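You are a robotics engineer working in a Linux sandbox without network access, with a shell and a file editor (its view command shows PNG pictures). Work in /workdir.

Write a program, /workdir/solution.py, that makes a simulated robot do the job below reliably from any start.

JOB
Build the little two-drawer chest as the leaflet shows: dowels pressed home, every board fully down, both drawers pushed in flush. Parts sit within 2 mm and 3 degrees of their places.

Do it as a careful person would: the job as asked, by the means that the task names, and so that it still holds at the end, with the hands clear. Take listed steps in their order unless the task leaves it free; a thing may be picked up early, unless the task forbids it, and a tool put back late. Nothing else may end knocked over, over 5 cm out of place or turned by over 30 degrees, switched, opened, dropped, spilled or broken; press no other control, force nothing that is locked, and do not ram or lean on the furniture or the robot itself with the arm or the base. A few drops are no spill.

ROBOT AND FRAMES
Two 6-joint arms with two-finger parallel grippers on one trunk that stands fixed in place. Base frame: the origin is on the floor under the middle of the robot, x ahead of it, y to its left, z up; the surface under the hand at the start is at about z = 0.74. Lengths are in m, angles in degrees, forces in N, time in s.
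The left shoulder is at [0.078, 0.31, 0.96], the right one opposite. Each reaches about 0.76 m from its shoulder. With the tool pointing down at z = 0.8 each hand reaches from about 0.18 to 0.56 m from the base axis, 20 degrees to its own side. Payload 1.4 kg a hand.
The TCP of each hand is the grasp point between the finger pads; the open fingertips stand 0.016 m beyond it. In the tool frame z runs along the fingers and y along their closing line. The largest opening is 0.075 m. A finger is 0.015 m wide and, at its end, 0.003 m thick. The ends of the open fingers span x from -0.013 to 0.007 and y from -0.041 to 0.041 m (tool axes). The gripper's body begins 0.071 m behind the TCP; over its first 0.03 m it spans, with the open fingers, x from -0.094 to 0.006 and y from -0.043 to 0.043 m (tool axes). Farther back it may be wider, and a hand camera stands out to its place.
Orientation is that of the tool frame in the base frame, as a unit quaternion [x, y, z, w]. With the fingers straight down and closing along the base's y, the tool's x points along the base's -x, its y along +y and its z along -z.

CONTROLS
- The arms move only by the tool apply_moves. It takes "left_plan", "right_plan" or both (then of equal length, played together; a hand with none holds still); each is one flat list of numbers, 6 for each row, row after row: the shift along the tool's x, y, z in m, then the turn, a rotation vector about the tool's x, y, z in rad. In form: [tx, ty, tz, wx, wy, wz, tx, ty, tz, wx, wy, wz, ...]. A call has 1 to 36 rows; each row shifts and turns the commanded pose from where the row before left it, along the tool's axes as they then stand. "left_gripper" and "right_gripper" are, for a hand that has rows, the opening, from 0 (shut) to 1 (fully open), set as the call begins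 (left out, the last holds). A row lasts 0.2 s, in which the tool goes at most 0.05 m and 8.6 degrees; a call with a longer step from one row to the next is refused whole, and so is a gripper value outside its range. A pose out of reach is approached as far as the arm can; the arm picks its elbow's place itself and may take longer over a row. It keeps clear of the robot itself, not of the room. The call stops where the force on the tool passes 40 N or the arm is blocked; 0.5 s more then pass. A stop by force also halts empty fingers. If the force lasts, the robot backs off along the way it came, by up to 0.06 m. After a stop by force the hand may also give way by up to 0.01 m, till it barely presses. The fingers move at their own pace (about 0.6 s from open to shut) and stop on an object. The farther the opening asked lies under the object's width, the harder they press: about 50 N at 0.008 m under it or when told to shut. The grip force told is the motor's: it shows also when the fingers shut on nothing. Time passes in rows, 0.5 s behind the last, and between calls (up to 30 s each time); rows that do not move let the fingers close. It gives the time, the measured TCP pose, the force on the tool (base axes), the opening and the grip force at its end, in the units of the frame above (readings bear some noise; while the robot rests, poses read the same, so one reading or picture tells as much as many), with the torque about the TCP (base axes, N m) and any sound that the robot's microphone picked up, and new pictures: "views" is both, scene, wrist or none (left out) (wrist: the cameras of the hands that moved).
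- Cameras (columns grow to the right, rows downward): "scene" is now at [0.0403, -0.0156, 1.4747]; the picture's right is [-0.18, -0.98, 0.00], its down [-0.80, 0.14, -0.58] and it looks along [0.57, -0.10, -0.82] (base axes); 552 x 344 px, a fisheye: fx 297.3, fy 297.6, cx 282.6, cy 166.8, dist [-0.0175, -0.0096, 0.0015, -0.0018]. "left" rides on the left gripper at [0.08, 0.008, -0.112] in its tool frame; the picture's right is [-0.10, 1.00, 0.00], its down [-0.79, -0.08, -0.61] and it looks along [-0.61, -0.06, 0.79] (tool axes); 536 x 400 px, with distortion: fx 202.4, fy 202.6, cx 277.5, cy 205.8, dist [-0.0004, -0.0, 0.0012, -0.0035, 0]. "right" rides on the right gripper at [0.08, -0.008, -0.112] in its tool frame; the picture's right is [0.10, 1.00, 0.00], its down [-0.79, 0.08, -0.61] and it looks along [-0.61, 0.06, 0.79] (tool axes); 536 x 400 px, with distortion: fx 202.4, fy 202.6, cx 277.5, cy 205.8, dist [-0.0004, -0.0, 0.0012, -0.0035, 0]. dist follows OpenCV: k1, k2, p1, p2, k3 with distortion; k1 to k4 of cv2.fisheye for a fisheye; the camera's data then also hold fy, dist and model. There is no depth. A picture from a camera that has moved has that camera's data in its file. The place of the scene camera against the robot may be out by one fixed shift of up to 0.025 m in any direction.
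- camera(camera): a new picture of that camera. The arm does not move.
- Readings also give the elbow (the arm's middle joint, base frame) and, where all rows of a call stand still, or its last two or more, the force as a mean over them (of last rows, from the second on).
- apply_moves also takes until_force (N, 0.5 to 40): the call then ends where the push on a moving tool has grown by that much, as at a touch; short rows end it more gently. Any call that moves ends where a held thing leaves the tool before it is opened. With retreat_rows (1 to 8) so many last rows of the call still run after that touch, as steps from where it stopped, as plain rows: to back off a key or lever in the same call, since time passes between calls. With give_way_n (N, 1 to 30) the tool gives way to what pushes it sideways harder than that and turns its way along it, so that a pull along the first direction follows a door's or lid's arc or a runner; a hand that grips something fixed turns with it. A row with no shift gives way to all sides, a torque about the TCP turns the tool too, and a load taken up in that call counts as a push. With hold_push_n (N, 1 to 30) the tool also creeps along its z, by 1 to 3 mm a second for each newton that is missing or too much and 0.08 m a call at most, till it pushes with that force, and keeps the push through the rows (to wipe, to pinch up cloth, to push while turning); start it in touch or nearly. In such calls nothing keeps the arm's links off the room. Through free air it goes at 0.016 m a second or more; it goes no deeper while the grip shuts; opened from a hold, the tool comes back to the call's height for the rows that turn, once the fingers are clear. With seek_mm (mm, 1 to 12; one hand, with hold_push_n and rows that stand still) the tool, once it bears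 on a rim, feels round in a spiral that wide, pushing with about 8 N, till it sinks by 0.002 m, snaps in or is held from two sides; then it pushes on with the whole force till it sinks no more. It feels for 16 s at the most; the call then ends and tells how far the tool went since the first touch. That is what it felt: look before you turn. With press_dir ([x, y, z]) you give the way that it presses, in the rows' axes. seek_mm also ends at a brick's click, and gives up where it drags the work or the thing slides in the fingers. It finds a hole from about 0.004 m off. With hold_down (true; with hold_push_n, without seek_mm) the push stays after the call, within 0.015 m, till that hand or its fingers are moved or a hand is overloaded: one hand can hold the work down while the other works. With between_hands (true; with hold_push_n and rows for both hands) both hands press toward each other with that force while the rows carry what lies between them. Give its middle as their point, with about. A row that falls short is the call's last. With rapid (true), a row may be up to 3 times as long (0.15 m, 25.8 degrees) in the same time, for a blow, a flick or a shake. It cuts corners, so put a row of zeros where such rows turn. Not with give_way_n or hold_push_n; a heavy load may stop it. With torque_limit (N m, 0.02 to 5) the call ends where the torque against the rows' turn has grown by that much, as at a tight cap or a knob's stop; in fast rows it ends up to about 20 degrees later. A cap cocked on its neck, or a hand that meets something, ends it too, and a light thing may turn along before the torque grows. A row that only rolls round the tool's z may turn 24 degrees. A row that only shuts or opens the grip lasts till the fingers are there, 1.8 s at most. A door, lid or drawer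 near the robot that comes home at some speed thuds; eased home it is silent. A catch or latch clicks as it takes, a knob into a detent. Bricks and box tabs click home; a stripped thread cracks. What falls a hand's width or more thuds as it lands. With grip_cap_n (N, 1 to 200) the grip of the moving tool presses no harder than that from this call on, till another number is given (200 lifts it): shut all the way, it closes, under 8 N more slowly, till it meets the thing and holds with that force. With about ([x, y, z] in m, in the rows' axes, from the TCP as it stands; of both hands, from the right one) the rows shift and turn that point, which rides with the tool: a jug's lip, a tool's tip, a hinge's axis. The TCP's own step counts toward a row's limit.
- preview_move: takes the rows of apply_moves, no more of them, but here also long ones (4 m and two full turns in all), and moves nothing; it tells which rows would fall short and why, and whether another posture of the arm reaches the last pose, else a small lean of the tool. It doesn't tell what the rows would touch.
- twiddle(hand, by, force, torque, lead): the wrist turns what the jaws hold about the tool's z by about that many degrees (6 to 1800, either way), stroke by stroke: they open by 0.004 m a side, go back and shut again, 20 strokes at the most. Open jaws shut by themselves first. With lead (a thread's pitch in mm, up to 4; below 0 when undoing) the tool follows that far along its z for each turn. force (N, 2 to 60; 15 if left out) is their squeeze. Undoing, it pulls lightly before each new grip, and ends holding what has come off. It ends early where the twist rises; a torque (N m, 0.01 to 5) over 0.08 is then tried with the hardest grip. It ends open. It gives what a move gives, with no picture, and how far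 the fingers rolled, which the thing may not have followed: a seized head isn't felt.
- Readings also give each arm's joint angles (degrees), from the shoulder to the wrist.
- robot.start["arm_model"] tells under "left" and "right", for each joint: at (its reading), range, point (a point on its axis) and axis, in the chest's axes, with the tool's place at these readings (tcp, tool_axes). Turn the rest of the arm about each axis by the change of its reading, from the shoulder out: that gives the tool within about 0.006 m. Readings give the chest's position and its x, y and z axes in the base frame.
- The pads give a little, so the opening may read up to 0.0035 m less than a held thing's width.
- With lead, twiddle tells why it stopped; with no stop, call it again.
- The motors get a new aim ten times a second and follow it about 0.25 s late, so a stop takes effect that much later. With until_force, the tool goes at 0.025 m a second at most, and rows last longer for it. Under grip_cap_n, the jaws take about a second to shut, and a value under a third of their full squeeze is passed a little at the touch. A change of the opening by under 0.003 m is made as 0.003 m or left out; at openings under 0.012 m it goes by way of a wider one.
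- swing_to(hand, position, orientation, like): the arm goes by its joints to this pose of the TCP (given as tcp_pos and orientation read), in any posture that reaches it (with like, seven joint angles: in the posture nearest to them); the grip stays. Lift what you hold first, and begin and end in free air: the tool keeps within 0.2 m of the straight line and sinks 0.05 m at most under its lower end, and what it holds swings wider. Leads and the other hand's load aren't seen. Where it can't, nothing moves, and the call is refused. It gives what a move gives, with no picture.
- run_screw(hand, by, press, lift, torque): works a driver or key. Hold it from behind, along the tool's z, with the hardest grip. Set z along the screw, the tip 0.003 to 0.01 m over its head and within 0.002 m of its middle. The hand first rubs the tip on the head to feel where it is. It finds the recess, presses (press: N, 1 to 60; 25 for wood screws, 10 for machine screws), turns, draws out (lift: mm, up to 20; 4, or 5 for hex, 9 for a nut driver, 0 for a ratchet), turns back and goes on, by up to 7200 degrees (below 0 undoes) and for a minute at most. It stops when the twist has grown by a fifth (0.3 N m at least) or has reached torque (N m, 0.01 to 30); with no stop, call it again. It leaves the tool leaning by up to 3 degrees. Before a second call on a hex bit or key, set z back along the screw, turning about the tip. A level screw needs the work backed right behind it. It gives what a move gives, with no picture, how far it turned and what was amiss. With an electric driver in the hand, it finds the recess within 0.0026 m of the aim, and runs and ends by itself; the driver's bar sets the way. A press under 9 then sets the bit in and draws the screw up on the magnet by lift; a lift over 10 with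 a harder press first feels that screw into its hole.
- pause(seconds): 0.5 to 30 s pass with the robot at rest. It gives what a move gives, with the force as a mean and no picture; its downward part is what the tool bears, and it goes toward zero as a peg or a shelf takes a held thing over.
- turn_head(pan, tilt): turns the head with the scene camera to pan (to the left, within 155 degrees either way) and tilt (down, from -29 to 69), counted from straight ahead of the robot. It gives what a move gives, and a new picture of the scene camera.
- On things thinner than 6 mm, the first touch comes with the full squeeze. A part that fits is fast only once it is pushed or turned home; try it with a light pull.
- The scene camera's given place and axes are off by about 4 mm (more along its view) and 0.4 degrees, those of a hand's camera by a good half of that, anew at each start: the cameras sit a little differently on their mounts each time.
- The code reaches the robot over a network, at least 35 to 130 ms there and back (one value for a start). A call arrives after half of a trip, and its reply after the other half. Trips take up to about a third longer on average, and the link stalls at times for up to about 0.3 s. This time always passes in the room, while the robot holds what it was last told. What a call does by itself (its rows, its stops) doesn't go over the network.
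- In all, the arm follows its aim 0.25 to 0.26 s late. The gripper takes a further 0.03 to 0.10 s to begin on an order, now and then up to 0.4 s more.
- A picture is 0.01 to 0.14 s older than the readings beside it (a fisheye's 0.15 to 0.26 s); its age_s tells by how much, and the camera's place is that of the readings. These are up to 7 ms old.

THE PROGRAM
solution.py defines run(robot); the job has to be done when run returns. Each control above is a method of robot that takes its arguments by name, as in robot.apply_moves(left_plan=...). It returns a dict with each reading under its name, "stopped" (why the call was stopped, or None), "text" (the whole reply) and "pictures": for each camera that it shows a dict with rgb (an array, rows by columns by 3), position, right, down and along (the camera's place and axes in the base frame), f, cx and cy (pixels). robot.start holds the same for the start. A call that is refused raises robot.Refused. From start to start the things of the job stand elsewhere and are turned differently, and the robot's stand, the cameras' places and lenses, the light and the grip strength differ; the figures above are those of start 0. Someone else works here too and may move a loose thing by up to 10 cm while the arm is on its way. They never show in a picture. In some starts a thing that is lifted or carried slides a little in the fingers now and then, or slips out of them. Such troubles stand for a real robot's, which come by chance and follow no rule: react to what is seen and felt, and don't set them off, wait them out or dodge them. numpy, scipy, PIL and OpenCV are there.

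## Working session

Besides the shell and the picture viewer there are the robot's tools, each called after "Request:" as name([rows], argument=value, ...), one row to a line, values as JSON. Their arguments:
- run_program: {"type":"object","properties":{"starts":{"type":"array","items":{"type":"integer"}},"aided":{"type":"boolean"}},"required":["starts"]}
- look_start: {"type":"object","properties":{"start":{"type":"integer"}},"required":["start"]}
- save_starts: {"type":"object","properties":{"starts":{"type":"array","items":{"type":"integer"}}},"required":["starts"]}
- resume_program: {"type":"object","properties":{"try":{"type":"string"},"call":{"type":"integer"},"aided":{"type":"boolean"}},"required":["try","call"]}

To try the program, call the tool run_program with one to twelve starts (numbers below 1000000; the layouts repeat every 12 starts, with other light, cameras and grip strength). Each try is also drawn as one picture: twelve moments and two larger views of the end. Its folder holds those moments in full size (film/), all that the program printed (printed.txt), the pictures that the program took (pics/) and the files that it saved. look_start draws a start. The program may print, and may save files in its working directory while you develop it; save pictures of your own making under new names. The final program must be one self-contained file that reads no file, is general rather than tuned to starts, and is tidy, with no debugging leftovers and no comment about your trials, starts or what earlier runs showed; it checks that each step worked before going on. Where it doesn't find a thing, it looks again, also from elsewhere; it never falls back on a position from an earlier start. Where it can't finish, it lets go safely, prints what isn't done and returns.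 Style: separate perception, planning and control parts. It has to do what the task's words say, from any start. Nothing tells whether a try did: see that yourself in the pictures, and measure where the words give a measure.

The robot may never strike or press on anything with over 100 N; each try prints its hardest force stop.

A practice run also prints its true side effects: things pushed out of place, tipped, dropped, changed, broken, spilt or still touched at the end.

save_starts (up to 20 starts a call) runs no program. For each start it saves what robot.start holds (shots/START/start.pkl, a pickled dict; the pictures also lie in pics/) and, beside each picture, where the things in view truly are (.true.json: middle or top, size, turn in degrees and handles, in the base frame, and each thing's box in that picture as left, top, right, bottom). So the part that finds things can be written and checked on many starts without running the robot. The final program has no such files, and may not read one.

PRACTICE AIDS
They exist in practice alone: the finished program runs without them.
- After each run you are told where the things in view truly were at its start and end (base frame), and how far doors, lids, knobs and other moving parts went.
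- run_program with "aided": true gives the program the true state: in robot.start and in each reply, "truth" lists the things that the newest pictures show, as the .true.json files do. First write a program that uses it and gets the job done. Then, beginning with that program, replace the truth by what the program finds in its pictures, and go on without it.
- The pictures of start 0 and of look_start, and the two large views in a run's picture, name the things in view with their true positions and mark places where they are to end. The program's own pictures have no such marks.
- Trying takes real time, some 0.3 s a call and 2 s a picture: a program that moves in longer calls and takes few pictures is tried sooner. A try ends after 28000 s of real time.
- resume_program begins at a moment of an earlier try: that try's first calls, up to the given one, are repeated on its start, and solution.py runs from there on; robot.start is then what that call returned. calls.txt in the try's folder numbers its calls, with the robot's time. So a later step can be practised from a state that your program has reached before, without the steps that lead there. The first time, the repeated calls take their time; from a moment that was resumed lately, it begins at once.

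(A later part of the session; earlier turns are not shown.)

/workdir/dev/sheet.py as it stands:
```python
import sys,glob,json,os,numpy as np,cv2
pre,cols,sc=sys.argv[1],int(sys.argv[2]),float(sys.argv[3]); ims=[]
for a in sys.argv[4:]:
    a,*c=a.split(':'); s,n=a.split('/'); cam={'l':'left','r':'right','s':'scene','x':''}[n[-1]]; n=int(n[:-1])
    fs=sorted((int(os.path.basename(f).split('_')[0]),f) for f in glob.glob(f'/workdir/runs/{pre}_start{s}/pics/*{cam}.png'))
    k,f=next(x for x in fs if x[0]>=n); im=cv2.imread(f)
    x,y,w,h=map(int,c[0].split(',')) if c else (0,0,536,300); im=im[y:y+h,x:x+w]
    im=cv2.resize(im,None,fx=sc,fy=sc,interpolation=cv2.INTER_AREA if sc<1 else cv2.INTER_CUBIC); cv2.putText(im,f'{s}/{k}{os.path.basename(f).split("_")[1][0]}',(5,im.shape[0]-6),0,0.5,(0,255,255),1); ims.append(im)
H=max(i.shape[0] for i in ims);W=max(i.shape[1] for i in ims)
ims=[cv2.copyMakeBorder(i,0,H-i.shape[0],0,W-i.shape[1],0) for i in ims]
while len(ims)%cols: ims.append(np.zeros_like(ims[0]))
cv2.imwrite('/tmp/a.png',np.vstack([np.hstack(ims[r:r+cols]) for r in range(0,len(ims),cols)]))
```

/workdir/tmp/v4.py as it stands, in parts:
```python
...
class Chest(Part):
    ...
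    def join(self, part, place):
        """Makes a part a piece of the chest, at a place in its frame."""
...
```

View /tmp/a.png

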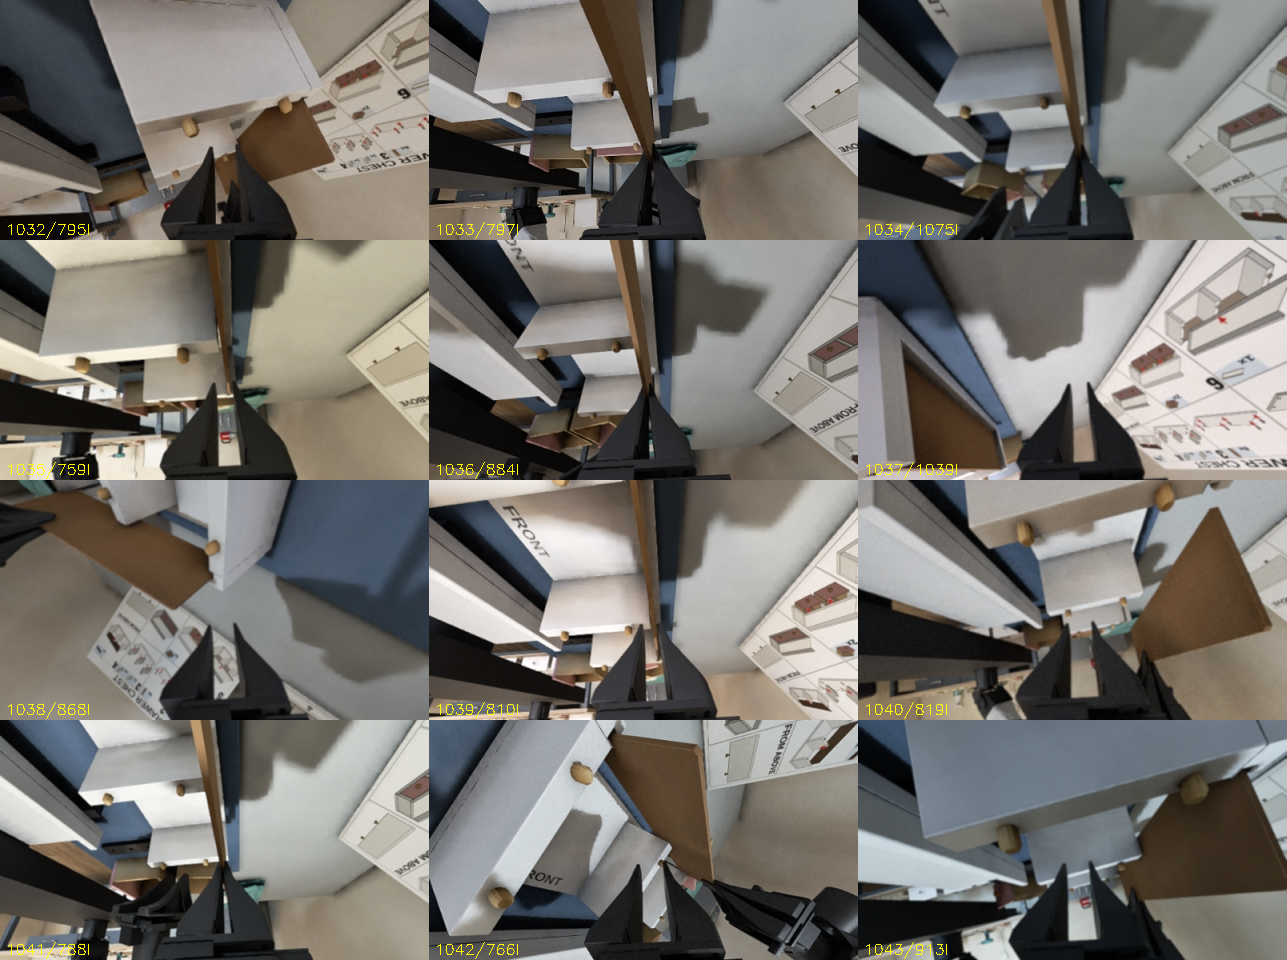

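```bash
cd /workdir && cat > /tmp/s3.py <<'E'
import sys,glob,os
for s,k in {1032:795,1033:797,1034:1075,1035:759,1036:884,1037:1039,1038:868,1039:810,1040:819,1041:788,1042:766,1043:913}.items():
    fs=sorted((int(os.path.basename(f).split('_')[0]),os.path.basename(f).split('_')[1][0]) for f in glob.glob(f'/workdir/runs/059_start{s}/pics/*.png'))
    print(s,' '.join(f'{n}{c}' for n,c in fs if k<=n<k+62))
E
python3 /tmp/s3.py
```

```text
1032 795l 795r 804l 804r 807l 810l 813l 816l 821l 823l 825l 825r 831l 831r 836l 836r 844l 844r 847l 849l 855r
1033 797l 797r 806l 806r 809l 811l 813l 816l 819l 821l 823l 823r 827l 827r 836l 836r 839l 842r 844r 846r 849r 851r 853r 855l 855r
1034 1075l 1075r 1084l 1084r 1087l 1089l 1092l 1094l 1097l 1099l 1101l 1101r 1106l 1106r 1114l 1114r 1117l 1119l 1121l 1123l 1126l 1128l 1130l 1131l 1134l
1035 759l 759r 762l 764l 767l 770l 773l 775l 777l 777r 781l 781r 788l 788r 800l 800r 803r 805r 809r 813r 816r 818r 820r
1036 884l 884r 894l 894r 897l 899l 902l 905l 908l 910l 912l 912r 919l 919r 928l 928r 932r 935l 937l 940r 943l 945l
1037 1039l 1041l 1043l 1045l 1047l 1049l 1053l 1055l 1057l 1062l 1064l 1066l 1066r 1067l 1067r 1070l 1070r 1082l 1082r 1092l 1092r 1095l 1097l 1099l
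1038 868l 868r 877l 877r 881r 883r 886r 888r 893r 897r 900r 904r 906r 908r 910r 915r 917r 919l 919r 925l 925r
1039 810l 810r 813l 815l 817l 819l 822l 824l 826l 826r 830l 830r 834l 834r 836l 836r 844l 844r 848r 850r 852r 854r 857r 859r 861r 863l 863r 866l 866r
1040 819l 819r 830l 830r 839l 839r 843l 845l 847l 849l 852l 854l 856l 856r 861l 861r 875l 875r
1041 788l 788r 799l 799r 808l 808r 811l 814l 816l 818l 823l 825l 827l 827r 835l 835r 839l 839r 847l 847r
1042 766l 766r 775l 775r 779r 781r 784r 786r 789r 791r 793l 793r 797l 797r 805l 805r 808l 812r 816r 819r 822r 824r 826r
1043 913l 913r 922l 922r 925l 928r 930r 932r 935r 937r 939l 939r 946l 946r 955l 955r 958l 961r 963r 965r 967r 970r 972r 974r
```

```bash
cd /workdir && python3 dev/sheet.py 059 3 0.9 1032/807l 1033/809l 1034/1087l 1035/762l 1036/897l 1037/1053l 1038/881r 1039/848r 1040/843l 1041/811l 1042/779r 1043/925l
```

```text
(no output)
```

View /tmp/a.png

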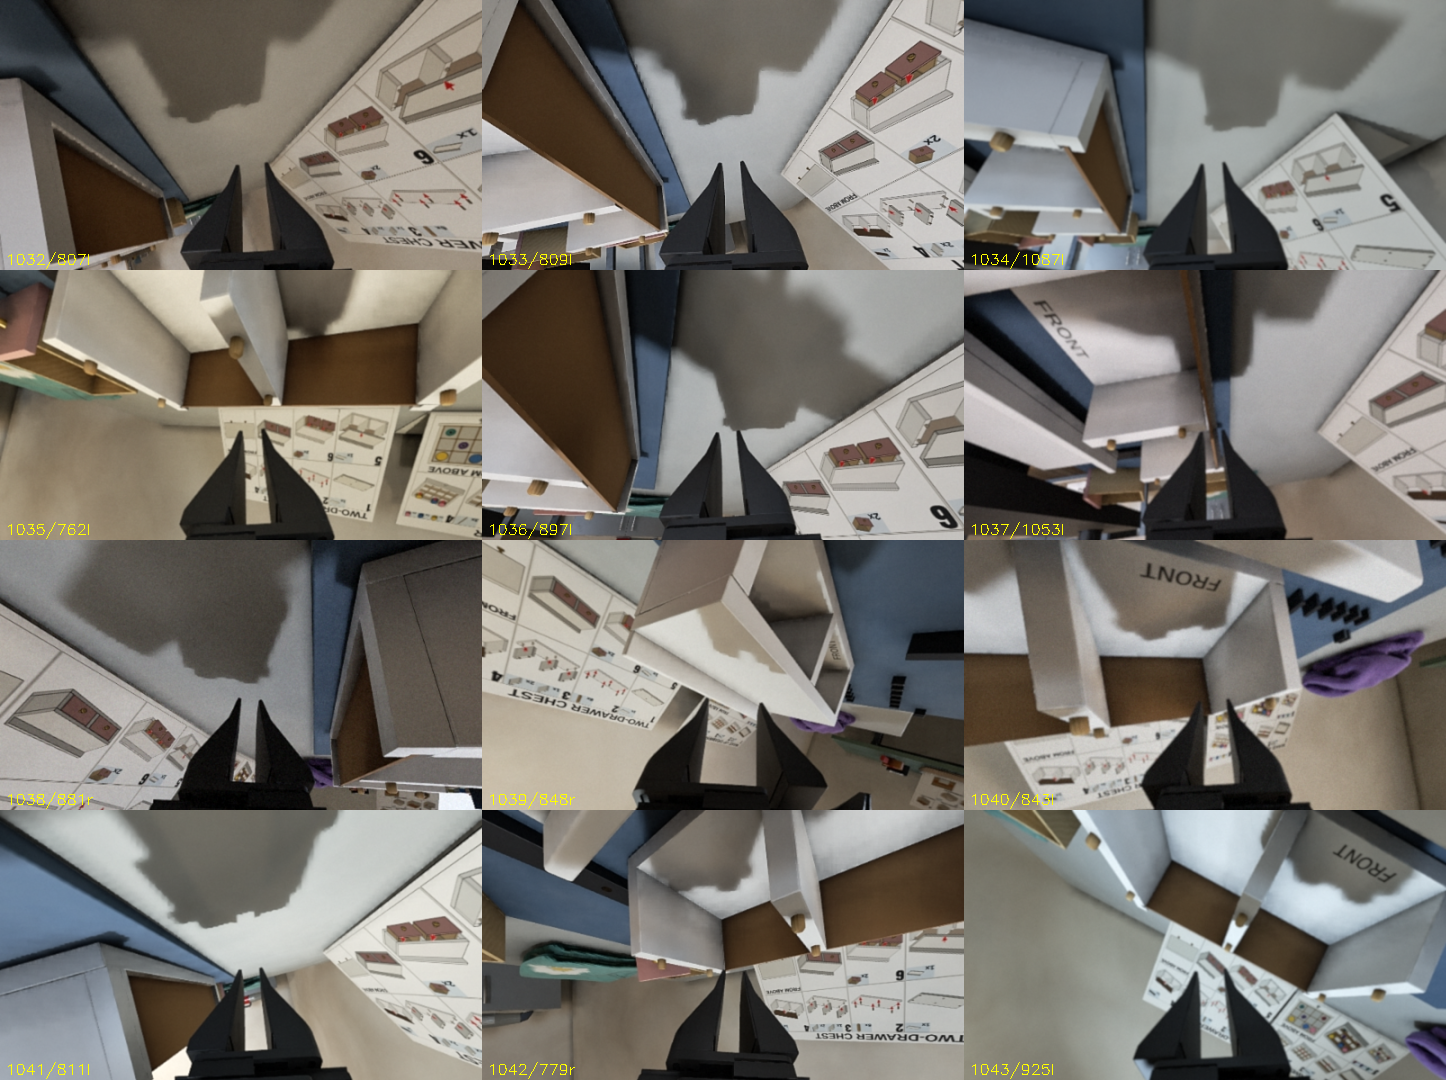

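```bash
cd /workdir && python3 dev/sheet.py 059 4 0.68 1039/813l 1037/1022l 1037/1022r 1037/1032l 1037/1032r 1037/1039l 1037/1041l 1037/1043l 1037/1045l 1037/1047l 1037/1049l 1037/1057l 1037/1066l 1037/1066r 1037/1070r 1037/1082l 1037/1082r 1037/1092l 1037/1092r 1037/1095l
```

```text
(no output)
```

View /tmp/a.png

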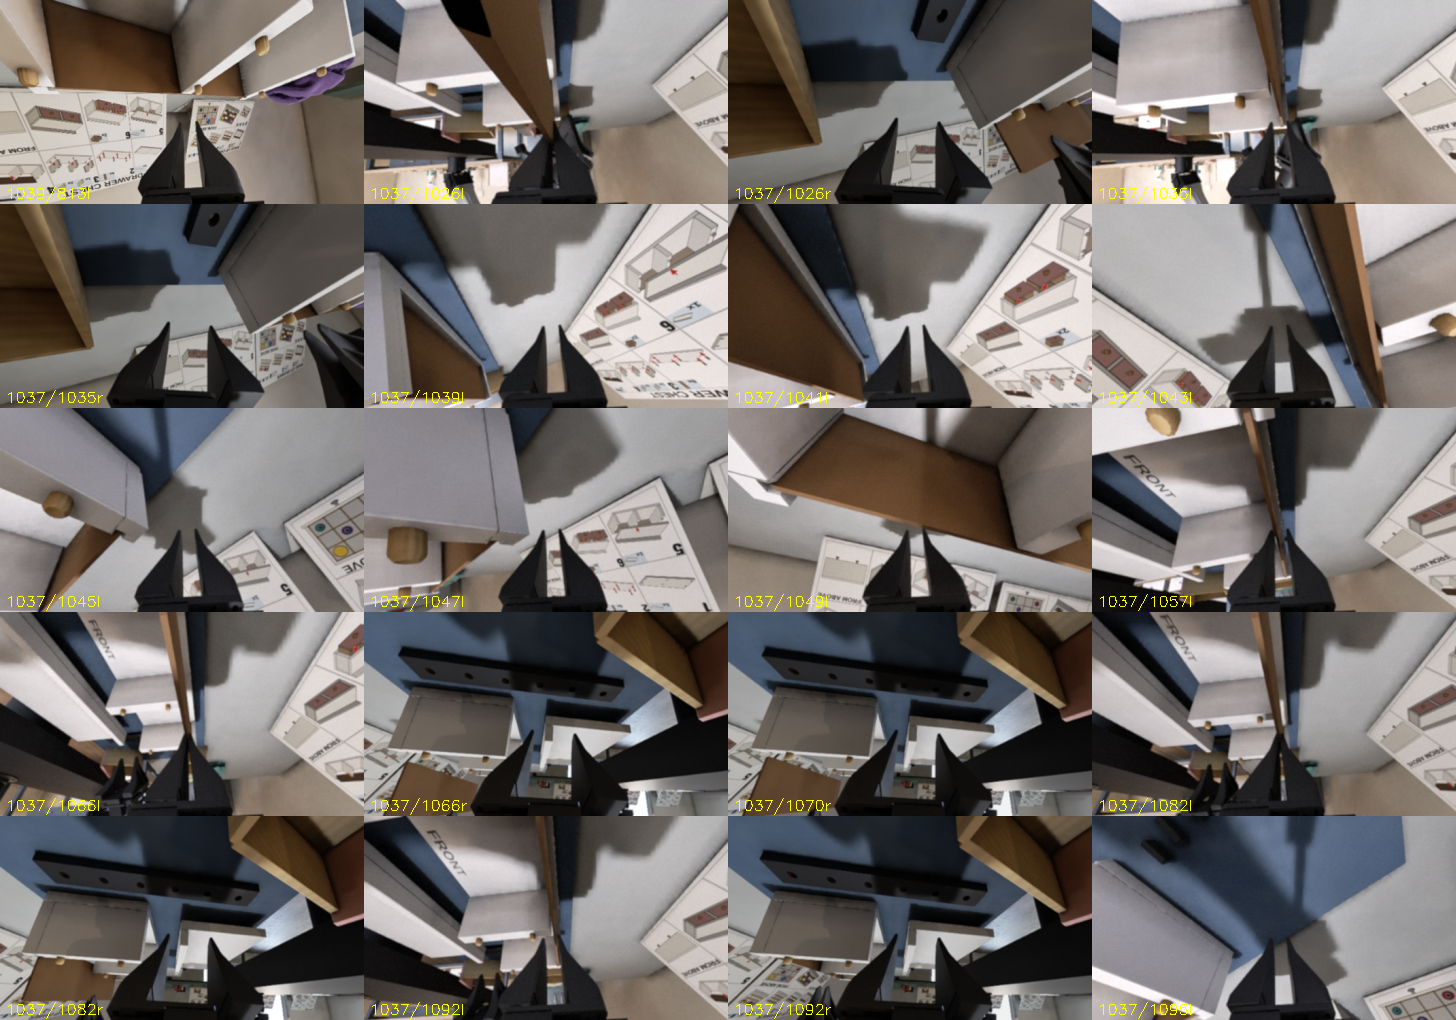

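```bash
cd /workdir && ls runs/059_start1037/pics | grep png | awk -F_ '$1>=885 && $1<=1125 {printf "%s%s ", $1, substr($2,1,1)}' | tr ' ' '\n' | sort -n | tr '\n' ' '; python3 dev/sheet.py 059 3 1.8 1037/1039l:0,80,268,220 1037/1092l:130,40,268,220 1037/1092r:0,140,268,220 1037/1095l:0,140,268,220 1037/1097l:0,100,268,220 1037/1099l:130,100,268,220
```

```text
886l 888l 891l 893l 896l 898l 901l 901r 902l 902r 905l 905r 918l 918r 925l 927l 927r 928l 928r 931l 931r 946l 946r 953l 955l 955r 956l 956r 958l 958r 970l 972l 972r 973l 973r 977l 977r 982l 982r 996l 996r 1003l 1005l 1005r 1006l 1006r 1011l 1011r 1026l 1026r 1035l 1035r 1039l 1041l 1043l 1045l 1047l 1049l 1053l 1055l 1057l 1062l 1064l 1066l 1066r 1067l 1067r 1070l 1070r 1082l 1082r 1092l 1092r 1095l 1097l 1099l 1103l 1106l 1108l 1110l 1110r 1116l 1116r 1124l 1124r 
```

View /tmp/a.png

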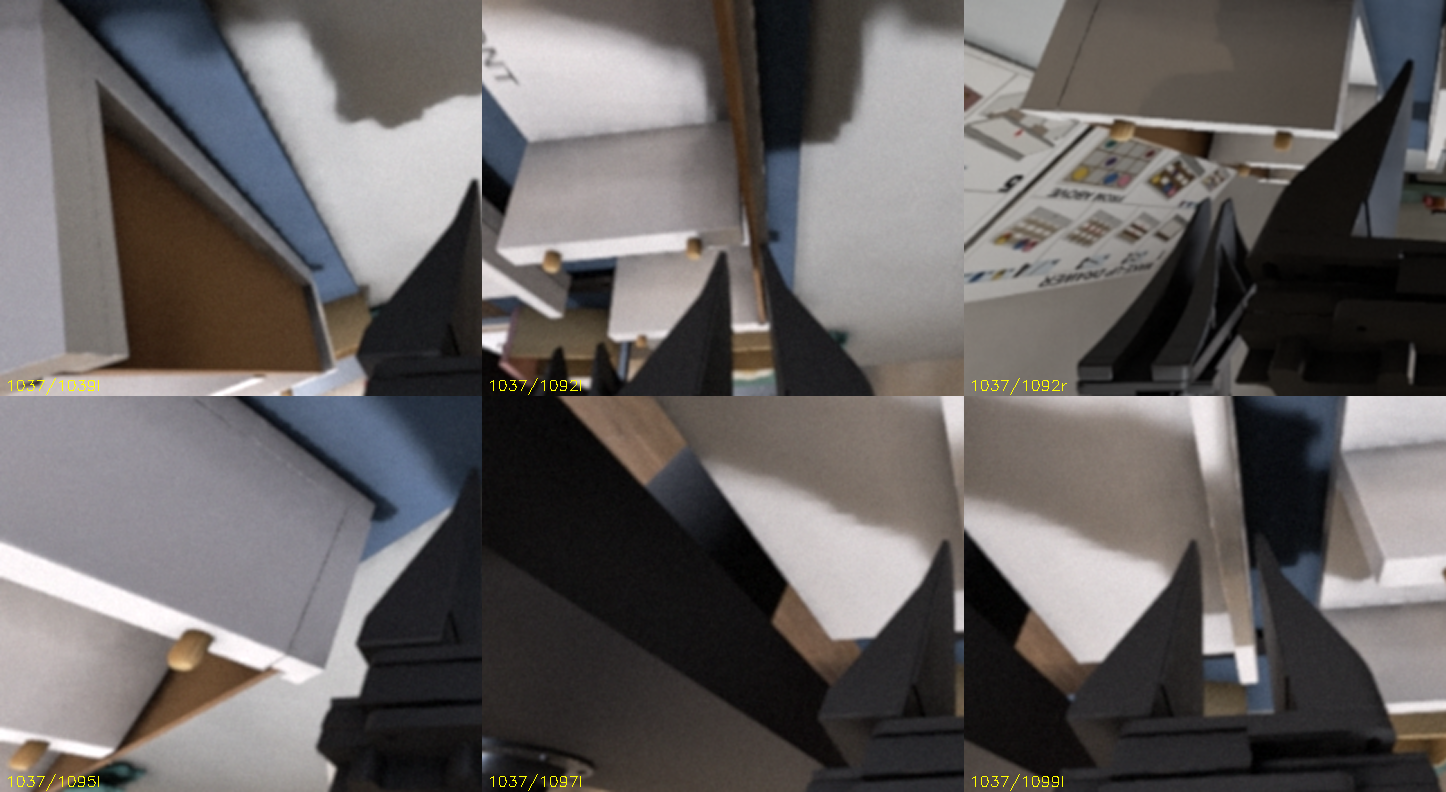

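```bash
cd /workdir && python3 dev/sheet.py 059 4 0.68 1037/905l 1037/905r 1037/918l 1037/918r 1037/931l 1037/931r 1037/946l 1037/946r 1037/982l 1037/982r 1037/996l 1037/996r 1037/1011l 1037/1011r 1037/1026l 1037/1026r; ls runs/059_start1034/pics | grep png | awk -F_ '$1>=1020 && $1<=1090 {printf "%s%s ", $1, substr($2,1,1)}'; echo;  ls runs/059_start1039/pics | grep png | awk -F_ '$1>=750 && $1<=815 {printf "%s%s ", $1, substr($2,1,1)}'
```

```text
1021l 1023l 1025l 1028l 1030l 1032l 1032r 1033l 1033r 1036l 1036r 1048l 1048r 1055l 1057l 1057r 1058l 1058r 1064l 1064r 1075l 1075r 1084l 1084r 1087l 1089l 
750l 752l 754l 757l 759l 761l 761r 762l 762r 764l 764r 777l 777r 784l 786l 786r 787l 787r 789l 789r 800l 800r 810l 810r 813l 815l 
```

View /tmp/a.png

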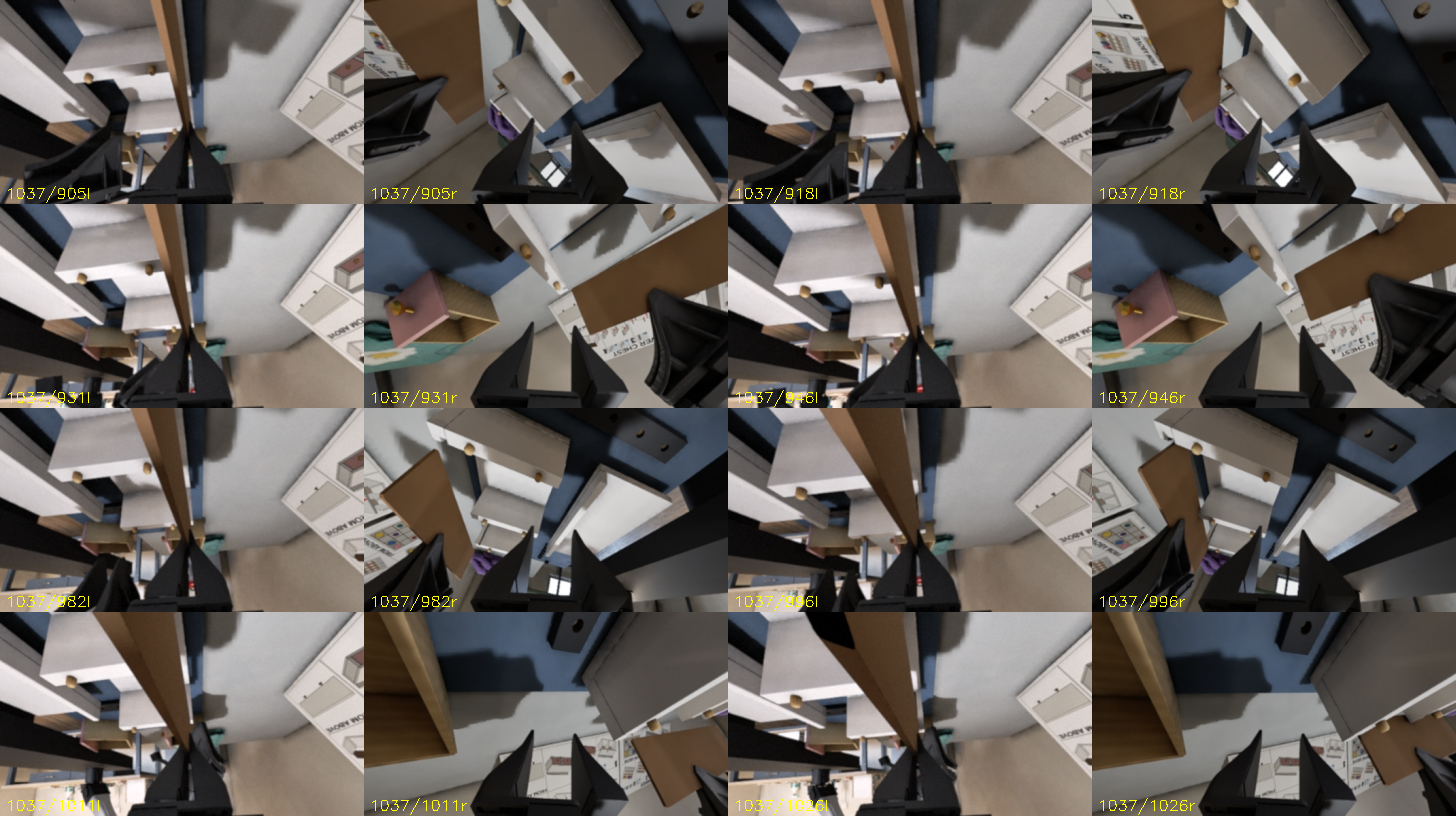

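```bash
cd /workdir; grep -l "grooves\|first groove" runs/*/printed.txt runs/*/log.txt 2>/dev/null | tr '\n' ' '; echo; cat dev/lg.sh; cat dev/y3.py; cat dev/y11.py; ls runs/051_*/ | head -30; cat dev/mk.sh
```

```text
runs/042_start169/printed.txt runs/042_start171/printed.txt runs/046_start193/printed.txt runs/046_start194/printed.txt runs/046_start195/printed.txt runs/047_start207/printed.txt runs/047_start209/printed.txt runs/051_start229/printed.txt runs/051_start231/printed.txt runs/052_start235/printed.txt runs/054_start235/printed.txt runs/055_start1022/printed.txt runs/055_start1027/printed.txt runs/059_start1034/printed.txt runs/059_start1037/printed.txt runs/059_start1039/printed.txt runs/025_start65/log.txt runs/027_start78/log.txt runs/029_start93/log.txt runs/030_start105/log.txt runs/034_start117/log.txt runs/034_start120/log.txt runs/037_start135/log.txt runs/040_start143/log.txt runs/040_start146/log.txt runs/042_start169/log.txt runs/042_start171/log.txt runs/046_start193/log.txt runs/046_start194/log.txt runs/046_start195/log.txt runs/047_start207/log.txt runs/047_start209/log.txt runs/051_start229/log.txt runs/051_start231/log.txt runs/052_start235/log.txt runs/054_start235/log.txt 
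#!/bin/bash
# usage: lg.sh RUN from to [regex] [width]
awk -v a=$2 -v b=$3 '{n=substr($1,2)+0} /^\[/ && n>=a && n<=b' /workdir/runs/$1/log.txt | grep -E "${4:-.}" | sed -E "s/np.float64//g;s/ unseen \[\]//;s/, /,/g;s/\.0([],])/\1/g;s/; the commanded pose is now the measured one//g;s/the (left|right) tool went since the first touch/went/;s/,'stopped in row [0-9]+ \((left|right) hand\)': '[^']*'//;s/it sank and bears again,or is held from two sides/SANK/;s/stopped in row/row/;s/^\[([0-9]+) [0-9]+s\]/\1/" | cut -c1-${5:-190}
def run(robot): stages(robot,['set_dowels','stand_uprights','fit_back','put_top_on','slide_drawers_in','put_board_back',lambda j:j.rig.park(*HANDS)])
def prepare(j):
    j.dowelling.empty=[(-42,0)]
    for hole in HOLES:
        if hole!=(-42,0): j.world.chest.join(make_dowel(np.eye(4)),pose(np.array([*hole, PLINTH_TOP]) * MM + DOWEL_END - DOWEL_SINKS * UP))
wrap(Dowelling,'reach_under',before=lambda s:say('== reach_under',[show(d) for d in s.world.loose_dowels()]))
def run(robot):
    robot.start.update(robot.apply_moves(left_plan=[0.0]*6,right_plan=[0.0]*6,views='wrist'))
    stages(robot,[prepare,lambda j:j.persist(j.dowelling.advance,lambda:not j.dowelling.empty,5,14)])
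runs/051_start229/:
<lambda>.ck
calls.txt
film
film.png
fit_back.ck
log.pkl
log.txt
ov
pics
printed.txt
put_board_back.ck
put_top_on.ck
set_dowels.ck
slide_drawers_in.ck
solution.py
stand_uprights.ck

runs/051_start230/:
<lambda>.ck
calls.txt
film
film.png
fit_back.ck
log.pkl
log.txt
ov
pics
printed.txt
put_board_back.ck
#!/bin/bash
# usage: mk.sh files... : dev build of solution.py
cd /workdir; cat src/[a-z]_*.py dev/dbg.py dev/probe.py dev/hooks.py "$@" > solution.py; python3 -m py_compile solution.py
```

```bash
cd /workdir && grep -n "def glide" -A48 src/i_control.py; grep -n "def hover" -A32 src/k_board.py; grep -n "def check_hold" -A28 src/k_board.py; grep -n "BACK_GRIPS" -B1 -A6 src/g_grips.py; grep -n "def make_back" -A14 src/b_kit.py;  grep -n "def make_upright" -A24 src/b_kit.py
```

```text
166:    def glide(self, hand, goal, step=0.008, **options):
167-        self.follow({hand: self.course(hand, goal, **options)}, step)
168-
169-    def is_at(self, hand, goal, point, within, way, turn):
170-        """Whether a point of a hand is where the goal puts it; along a given way it may be further off."""
171-        error = apply(self.tool(hand), point) - apply(goal, point)
172-        askew = np.linalg.norm(step_between(self.tool(hand), goal)[3:])
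173-        return np.linalg.norm(error - 0.6 * (error @ way) * way) < within and askew < turn
174-
175-    def settle(self, hand, goal, point=TIP_MIDDLE, within=0.0008, tries=4, way=UP, turn=DEG):
176-        """Corrects a hand until it is at its goal, or has had so many tries."""
177-        for _ in range(tries):
178-            if self.is_at(hand, goal, point, within, way, turn):
179-                break
180-            self.glide(hand, goal, point=point)
181-
182-    def relax(self, *hands):
183-        """Takes back the commands to where the arms are, so that they no longer push."""
184-        for hand in hands:
185-            self.regain_command(hand)
186-        self.follow({hand: [self.arms[hand].q] for hand in hands}, 0.015)
187-        for hand in hands:
188-            self.arms[hand].sag = np.zeros(6)
189-
190-    def rise(self, hand, height, step=0.01):
191-        """Lifts a hand straight up, or as nearly so as the arm can."""
192-        self.glide(hand, self.cal.tool(hand, self.plan.lifted(hand, self.arms[hand].q, height)), step)
193-
194-    def press(self, hand, force):
195-        """Presses straight down for some seconds."""
196-        rows = {hand + '_plan': [0.0] * 6 * 20}
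197-        try:
198-            self.call('apply_moves', hold_push_n=force, press_dir=(-self.tool(hand)[2, :3]).tolist(), **rows)
199-        finally:
200-            self.forget_command(hand)
201-            self.world.chest.stir(1)
202-
203-    def set_fingers(self, hand, opening):
204-        self.hold_still(hand, opening=opening)
205-        return self.arms[hand].width
206-
207-    def release(self, hand, opening):
208-        load = self.world.load(hand)
209-        if load:
210-            load.hand = load.errand = None
211-        self.set_fingers(hand, opening)
212-        self.world.chest.stir(0.5)
213-
214-    def pictures(self, *hands):
95:    def hover(self, part, base, place, point=(0, 0, 0), way=UP, within=0.0008, turn=0.4 * DEG, tries=7):
96-        """Lines up a point of a held part with a place in the frame of a base."""
97-        point = apply(part.grip, point)
98-        self.line_up(part.hand, lambda: base.pose @ place @ inverse(part.grip), 0, point, way, within, turn, tries)
99-
100-    def bring(self, part, place, *onward):
101-        """Carries a held part to a place; if it has turned too far in the fingers for that or what follows, it is to go back."""
102-        tools = np.array([place, *onward]) @ inverse(part.grip)
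103-        if not part.fallen and joint_room(self.cal.joints(part.hand, tools)).min() < -5 * DEG:
104-            part.errand = part.taken_from
105-            raise Trouble(f'the {part.name} sits badly in the fingers')
106-        self.rig.go(part.hand, tools[0])
107-        self.check_hold(part)
108-
109-    def set_down(self, part, place):
110-        hand = part.hand
111-        self.bring(part, raised(place, 0.025))
112-        self.hover(part, self.world.board, raised(place, 0.006), within=0.002, turn=DEG, tries=4)
113-        self.rig.glide(hand, raised(place, -0.0015) @ inverse(part.grip), 0.003)
114-        self.rig.release(hand, self.rig.arms[hand].width + 0.012)
115-        part.rest(place[2, 3])
116-        self.rig.rise(hand, 0.04)
117-        self.rig.look(hand)
118-
119-    def deliver(self, part):
120-        """Sets a part down at the end of its errand; should that fail, its errand is to go back."""
121-        place, part.errand = part.errand, part.taken_from
122-        self.set_down(part, place)
123-
124-    def fetch(self, part, last_grips, goals, grips=None, stages=()):
125-        """Takes up a part so that it can go through its goals, and sets it down for a new grip where that is needed."""
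126-        for _ in range(4):
127-            choice, stage = self.plan.transfer(part, last_grips, goals, grips or last_grips, stages)
33:    def check_hold(self, part, doubt=IN_HAND):
34-        """Measures how a part sits in the fingers, even if it has swung round between them, as an onlooker shows best."""
35-        hand, grip = part.hand, part.grip
36-        part.doubt(doubt, self.rig.tool(hand))
37-        pictures = self.rig.look(hand)[0]
38-        if self.rig.arms[hand].width < 0.001:
39-            raise Trouble(f'the {part.name} has slipped from the fingers')
40-        looked, found = pictures[0].counts[part]
41-        if part.lost or part.boxes and len(pictures) > 1 and found < 0.68 * looked:
42-            tool = self.rig.tool(hand)
43-            swung = [tool @ pose(R=rot_y(angle * DEG)) @ grip for angle in range(-60, 61, 6)]
44-            place = track_down(pictures[-1], part, self.world.besides(part), swung, spread(4, 4, 4, 3, 3, 3))
45-            if place is not None:
46-                part.pose, part.grip = place, inverse(tool) @ place
47-                part.doubt(doubt, tool)
48-                self.rig.look(hand)
49-            part.lost = False
50-
51-    def take(self, part, choice, errand=None):
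52-        """Grips a wall of a part from above and lifts the part clear."""
53-        hand = choice.hand
54-        self.rig.go(hand, raised(part.pose @ choice.tool, 0.05), choice.opening)
55-        part.stir(0.7)
56-        if part not in self.rig.look(hand)[1]:
57-            part.lost = True
58-            raise Trouble(f'the {part.name} is not where it was')
59-        self.line_up(hand, lambda: part.pose @ choice.tool, 0.028, within=0.0012)
60-        self.rig.glide(hand, part.pose @ choice.tool)
61-        self.rig.settle(hand, part.pose @ choice.tool, within=0.0015, tries=2)
199-                (pin_grip, [0.014, -1, -3.5, -0.7, 0.006, 0.004], [0.024, 1, 3.5, 2.1, 0.01, 0.007])]
200:BACK_GRIPS = wall_grips((-100, 0, 73), (100, 0, 73), 18, 3, tilts=(-12, 0, 12, 20, 28, 34, 40))
201-TOP_GRIPS = wall_grips((61.5, -60, 40), (61.5, 60, 40), 20, 12)
202-FRONT_GRIPS = wall_grips((4, -25, 73), (4, 25, 73), 18, 8)
203-DRAWER_GRIPS = (FRONT_GRIPS + wall_grips((116.2, -25, 63), (116.2, 25, 63), 18, 5)
204-                + wall_grips((35, -52.6, 63), (85, -52.6, 63), 18, 5) + wall_grips((35, 52.6, 63), (85, 52.6, 63), 18, 5))
205-KNOB_GRIPS = Grips(0.028, [(pose((-0.016, 0, 0.039), tool_axes(0, tilt * DEG)) @ pose((0.004, 0, -0.009)), 0)
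206-                           for tilt in (44, 52, 60)], 0.017)
120:def make_back():
121-    return Part('back', [(-124.5, 124.5, -1.4, 1.4, -0.3, 73.2, BROWN)], at=pose((0, BACK_Y * MM, 0)))
122-
123-
124-def make_top():
125-    return Part('top', [(-67.4, 67.4, -134.8, 134.8, 0.3, 14.8, WHITE), (55.6, 67.4, -134.8, 134.8, 14.8, 40, WHITE)],
126-                at=pose((-0.1, 0, 0.025)))
127-
128-
129-def make_drawer(at):
130-    """A drawer; its frame is at the middle of the front's lower edge, with x toward the back."""
131-    boxes = [(0, 7.8, -55.1, 55.1, 0.5, 72.8, PINK),
132-             (7.8, 116.5, -55.1, -50.2, 0, 62.8, WOOD), (7.8, 116.5, 50.2, 55.1, 0, 62.8, WOOD),
133-             (113.7, 118.7, -52.5, 52.5, 0, 62.8, WOOD), (7.8, 113.7, -50.2, 50.2, 0, 4.2, WOOD)]
134-    knob = turned([(-20, 5), (-16, 8.5), (-12, 4.5)])[:, ::-1] + [0, 0, 39]
113:def make_upright(name):
114-    rear, y, _ = UPRIGHTS[name]
115-    pins = [(turned([(75, 4), (82.5, 4), (84.7, 2.5)], x), WOOD) for x in PEGS]
116-    return Part(name, [(-67.5, rear, -7.4, 7.4, 0.5, 74.7, WHITE)], pins,
117-                [(x - 4, x + 4, -4, 4, 75, 85, WOOD) for x in PEGS], pose((0, y * MM, 0)))
118-
119-
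120-def make_back():
121-    return Part('back', [(-124.5, 124.5, -1.4, 1.4, -0.3, 73.2, BROWN)], at=pose((0, BACK_Y * MM, 0)))
122-
123-
124-def make_top():
125-    return Part('top', [(-67.4, 67.4, -134.8, 134.8, 0.3, 14.8, WHITE), (55.6, 67.4, -134.8, 134.8, 14.8, 40, WHITE)],
126-                at=pose((-0.1, 0, 0.025)))
127-
128-
129-def make_drawer(at):
130-    """A drawer; its frame is at the middle of the front's lower edge, with x toward the back."""
131-    boxes = [(0, 7.8, -55.1, 55.1, 0.5, 72.8, PINK),
132-             (7.8, 116.5, -55.1, -50.2, 0, 62.8, WOOD), (7.8, 116.5, 50.2, 55.1, 0, 62.8, WOOD),
133-             (113.7, 118.7, -52.5, 52.5, 0, 62.8, WOOD), (7.8, 113.7, -50.2, 50.2, 0, 4.2, WOOD)]
134-    knob = turned([(-20, 5), (-16, 8.5), (-12, 4.5)])[:, ::-1] + [0, 0, 39]
135-    return Part('drawer', boxes, [(knob, WOOD)], [(-20, 0, -8.5, 8.5, 30.5, 47.5, WOOD)], at)
136-
137-
```

```bash
cd /workdir && cat dev/hooks.py | cut -c1-200 | head -70; grep -n "fit_back\|grooves\|put_top_on" runs/051_start229/log.txt runs/051_start231/log.txt | cut -c1-160
```

```text
def show(d): return mm(d.pose[:3,3])
def pose_txt(T): return mm(T[:3,3]),(rotvec(T[:3,:3])/DEG).round(1).tolist()
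def desc(part,T): return mm(apply(T,[part.middle()[0],0,0.0425])),(Rotation.from_matrix(T[:3,:3]).as_euler('ZYX')/DEG).round().tolist(),round(np.arccos(min(T[2,2],1))/DEG)
def rel(s,p): return pose_txt(inverse(s.world.chest.pose)@p.pose)
def hooks():
    for n in ('lay_out','hand_over','insert','drive'):
        wrap(Dowelling,n,before=lambda s,*a,n=n:say('==',n,*[(d.hand,mm(d.grip[:3,3]),d.grip[:3,2].round(2).tolist(),mm(s.overlap(d))) for d in a[:1]],*a[1:2]))
    for n in ('pick','nudge'):
        wrap(Dowelling,n,before=lambda s,d,c,*a,n=n:say('==',n,show(d),true_of(d)[0],c.hand,round(c.score,1),*a,'known',len(s.world.loose_dowels()),'empty',len(s.empty)))
    wrap(Survey,'find_dowels',lambda s,r,*a,**k:say('dowels',[(show(d),true_of(d)[0]) for d in s.world.loose_dowels()]))
    wrap(Rig,'set_fingers',lambda s,r,h,o,**k:say('fingers',h[0],mm(o),mm(r),'tip',mm(apply(s.tool(h),TIP_MIDDLE))))
    wrap(Rig,'press',lambda s,r,h,*a,**k:say('press',h[0],a,r,P.force[h],mm(apply(s.tool(h),TIP_MIDDLE)),[pose_txt(d.pose) for d in s.world.parts() if d.hand]))
    def bd(s,r,d,start,f):
        foot=apply(d.pose,DOWEL_END); h=min(s.empty,key=lambda h:np.linalg.norm(s.mouth(h)-foot))
        say('bear',d.hand[0],f,'foot',mm(foot-s.mouth(h)),'tilt',(d.pose[:2,2]/DEG).round(1).tolist(),P.force[d.hand],s.rig.snaps,'true',true_of(d),true_of(s.world.chest))
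    wrap(Dowelling,'bear_down',bd)
    def lk(s,r,*h):
        if 'insert' in [sys._getframe(i).f_code.co_name for i in (2,3)] and sys._getframe(2).f_code.co_name in ('insert','g'):
            d=s.world.load(h[0]); foot=apply(inverse(s.world.chest.pose)@d.pose,DOWEL_END)/MM; hole=min(HOLES,key=lambda h:np.linalg.norm(foot[:2]-h))
            say('entry',d.hand[0],(foot-[*hole,17]).round(1).tolist(),'tilt',(d.pose[:2,2]/DEG).round(1).tolist(),P.force[d.hand],true_of(d),true_of(s.world.chest))
    wrap(Rig,'look',lk)
    wrap(Bench,'take',before=lambda s,p,c,*a:say('== take',p.name,pose_txt(p.pose),true_of(p),c.hand,round(c.score,1),mm(c.tool[:3,3]),c.tool[:3,2].round(2)))
    wrap(Bench,'pass_on',before=lambda s,p,c,T:say('== pass_on',pose_txt(T),p.name,c.hand,round(c.score,1),mm(c.tool[:3,3]),c.tool[:3,2].round(2)))
    wrap(Bench,'set_down',before=lambda s,p,T:say('== set_down',p.name,pose_txt(T)))
    wrap(Bench,'hover',lambda s,r,p,*a,**k:say('hover',p.name,rel(s,p),true_of(p),'q',(s.rig.arms[p.hand].q/DEG).round().tolist()))
    wrap(Bench,'push_down',before=lambda s,p,f:say('== push_down',mm(p),f))
    wrap(Carcass,'misfit',lambda s,r,p,*a:say('== misfit',p.name,mm(r),rel(s,p),true_of(p),'chest',pose_txt(s.chest.pose),true_of(s.chest)))
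    wrap(Carcass,'lower',lambda s,r,p,pl,h,*a:say('lower',p.name,mm(h),'stays',mm(r),rel(s,p),P.force[p.hand]))
    wrap(Planner,'vantage',lambda s,r,h,p,*a:say('vantage',h[0],p.name,mm(r[1]),r[0] is not None and mm((r[0]@inverse(s.cal.fingers[h]))[:3,3])))
    wrap(Survey,'relocate',lambda s,r:say('== relocated',[(p.name,pose_txt(p.pose)) for p in s.world.drawers+[s.world.top]]),lambda s:say('== relocate',[p.name for p in s.world.parts() if p.lost]))
    wrap(Drawers,'push',before=lambda s,p,proud:say('== push',mm(proud),rel(s,p),true_of(p),true_of(s.chest)))
    wrap(Drawers,'pull',before=lambda s,p:say('== pull',rel(s,p),true_of(p),true_of(s.chest)))
    wrap(Chest,'join',before=lambda s,p,T:say('== join',p.name,pose_txt(inverse(s.pose)@p.pose),true_of(p),pose_txt(s.pose),true_of(s)))
    wrap(Bench,'slide_board',lambda s,r,g:say('== slid',mm(g[:2,3]),mm(s.cal.board()[:2,3]),true_board() is not None and pose_txt(true_board())))
    wrap(Rig,'glide',lambda s,r,h,*a,**k:[say('glide',d.name,pose_txt(inverse(s.world.chest.pose)@d.pose) if d.name=='drawer' else mm(apply(inverse(s.world.chest.pose)@d.pose,BACK_FEET)-np.array([0.05
    wrap(Rig,'follow',lambda s,r,paths,*a,**k:len(paths)==2 and s.world.room and say('both',[mm(s.tool(h)[:3,3]) for h in HANDS],P.force))
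    wrap(Rig,'move',lambda s,r,h,*a,**k:r or say('wary',h[0],mm(s.tool(h)[:3,3])))
    wrap(Job,'next_stop',lambda s,r,g,*a:say('next_stop',mm(g[:2,3]),r is not None and mm(r[:2,3]),[round(s.rig.plan.handle(h,np.eye(4)).score,1) for h in HANDS]))
    wrap(Job,'recover',before=lambda s:say('== recover','' if sys.exc_info()[0] is Trouble else traceback.format_exc()))
    wrap(Survey,'recognise',lambda s,r,pic,p,*a:say('== recognise',p.name,pic.hand,r,pose_txt(p.pose),true_of(p)))
    wrap(Survey,'find_upright',lambda s,r,p:say('== found',p.name,not p.lost,desc(p,p.pose),true_of(p)))
    wrap(Planner,'salvage',lambda s,c,p:say('== salvage',c and (c.hand,round(c.score,1),mm(c.opening),'tip',mm(apply(c.tool,TIP_MIDDLE)),c.tool[:3,2].round(2).tolist(),(p.pose@c.tool)[:3,2].round(2).t
    wrap(Planner,'shove',lambda s,c,p:say('== shove',c and (c.hand,round(c.score,1),mm(apply(c.tool,TIP_MIDDLE)),mm(apply(c.end,TIP_MIDDLE)),c.tool[:3,2].round(2).tolist())))
    wrap(Righting,'pick_up',lambda s,r,p,c:say('== picked',desc(p,p.pose),true_of(p),'tip',mm(apply(inverse(p.grip),TIP_MIDDLE)),p.grip[2,:3].round(2).tolist()))
    wrap(Survey,'scene',lambda s,r:say('== scene',mm((r[1]-s.cal.board())[:2,3]-s.scene_error[:2])))
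    wrap(Survey,'still_there',lambda s,r,d:say('== still_there',show(d),r))
    wrap(Rig,'forget_command',before=lambda s,*h:len(h)==1 and sys._getframe(2).f_code.co_name=='move' and say('DESYNC',h,((s.arms[h[0]].command-s.arms[h[0]].q)/DEG).round(1)))
def stages(robot,names,ck=None):
    instrument(robot); hooks(); name=''
    try:
        job=load(ck) if ck else Job(P)
        if not ck: job.survey.begin()
        for name in names:
            (getattr(job,name) if isinstance(name,str) else lambda:name(job))(); name=getattr(name,'__name__',name); keep(job,name); print(name,P.n,round(P.t),end='; ')
    except Exception: say(traceback.format_exc()); print('FAILED',name,traceback.format_exc()[-200:])
    finally: finish()
runs/051_start229/log.txt:578:[822 1766s] TROUBLE the back has not found its grooves
runs/051_start229/log.txt:618:[872 1870s] checkpoint fit_back
runs/051_start229/log.txt:648:[918 1958s] checkpoint put_top_on
runs/051_start231/log.txt:484:[699 1285s] TROUBLE the back has not found its grooves
runs/051_start231/log.txt:516:[734 1359s] checkpoint fit_back
runs/051_start231/log.txt:544:[768 1428s] checkpoint put_top_on
```

```bash
cd /workdir && sed -n 95,168p src/i_control.py
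```

```text
        arm = self.arms[hand]
        if not arm.command_known:
            tool, arm.command = forward(arm.q, hand), arm.q
            with contextlib.suppress(Trouble):
                self.call('swing_to', hand=hand, position=tool[:3, 3].tolist(),
                          orientation=Rotation.from_matrix(tool[:3, :3]).as_quat().tolist())
            arm.command_known = True

    def move(self, hand, goal, opening=None, wary=False):
        """Takes a hand to some joint angles by a free way, and tells if it got there; if wary, it stops before a tight spot."""
        arm, load = self.arms[hand], self.world.load(hand)
        if not np.all(np.isfinite(goal)):
            raise Trouble(f'the {hand} hand does not reach')
        self.onlooker = None if hand == self.onlooker else self.onlooker
        self.regain_command(hand)
        opening = None if load else opening
        path, clear = self.plan.route(hand, goal, max(arm.width, opening or 0))
        stop = np.flatnonzero(clear[:np.flatnonzero(clear < 0.011).max(initial=0)] > 0.015).max(initial=0)
        short = wary and stop > 6
        if short:
            path, clear = path[:stop + 1], clear[:stop + 1]
        steps = np.clip(1.2 * np.minimum(clear[1:], clear[:-1]), 0.008, 0.03 if load else 0.04)
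        fade = np.clip(np.linspace(4, -4, len(path)), 0, 1)[:, None]
        last = np.clip((path[-1] - path[max(-4, -len(path))]) / STICKING, -1, 1)
        path = path + fade * (arm.command - arm.q) + fade[::-1] * 0.8 * STICKING * last
        arm.sag = np.zeros(6)
        self.follow({hand: path[1:]}, steps, opening)
        if np.abs(arm.command - arm.q).max() > 2.2 * DEG:
            self.forget_command(hand)
        return not short

    def travel(self, hand, tool, opening=None):
        """Takes a hand to a pose, with a look before any tight spot."""
        if not self.move(hand, self.cal.joints(hand, tool), opening, wary=True):
            before = self.plan.space(hand).clearance(tool, self.arms[hand].width)
            self.look(hand)
            if self.plan.space(hand).clearance(tool, self.arms[hand].width) < min(before - 0.002, 0):
                raise Trouble(f'something is in the way of the {hand} hand')
            self.move(hand, self.cal.joints(hand, tool), opening)

    def go(self, hand, tool, opening=None):
        """Takes a hand to a pose, with the other one out of its way."""
        if self.plan.near(hand, tool):
            self.park(other(hand))
        self.travel(hand, tool, opening)

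    def park(self, *hands):
        for hand in hands:
            if np.abs(self.arms[hand].q - parked(hand)).max() > 5 * DEG:
                self.move(hand, parked(hand))

    def course(self, hand, goal, force=(0, 0, 0), point=TIP_MIDDLE):
        """Commands that move a hand straight to a pose, leading each joint by its friction and by a force to be added."""
        self.regain_command(hand)
        arm = self.arms[hand]
        start, shares = self.tool(hand) @ pose(point), np.linspace(0, 1, 9)
        tools = np.array([blend(start, goal @ pose(point), share) for share in shares]) @ pose(-point)
        path = self.cal.joints(hand, tools, arm.sense)
        way = path[-1] - path[0]
        path += self.cal.joints(hand, goal, np.where(np.abs(way) > 0.15 * DEG, np.sign(way), arm.sense)) - path[-1]
        if joint_room(path).min() < min(joint_room(arm.q), 0) - 6 * DEG:
            raise Trouble(f'the {hand} hand does not reach')
        moving = np.abs(way) > np.array([0.03, 0.03, 0.04, 0.06, 0.08, 0.25]) * DEG
        lead = arm.command - arm.q
        taut = (lead - arm.sag) * np.sign(way) > 0.5 * STICKING
        lead = np.where(moving & ~taut, arm.sag + STICKING * np.sign(way), lead)
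        extra = jacobian(path[-1], hand, point)[:3].T @ self.cal.board()[:3, :3] @ force / STIFFNESS
        path = path[1:] + lead + shares[1:, None] * extra
        path[-1] = np.where(moving, path[-1], arm.command + extra)
        return path

    def glide(self, hand, goal, step=0.008, **options):
        self.follow({hand: self.course(hand, goal, **options)}, step)
```

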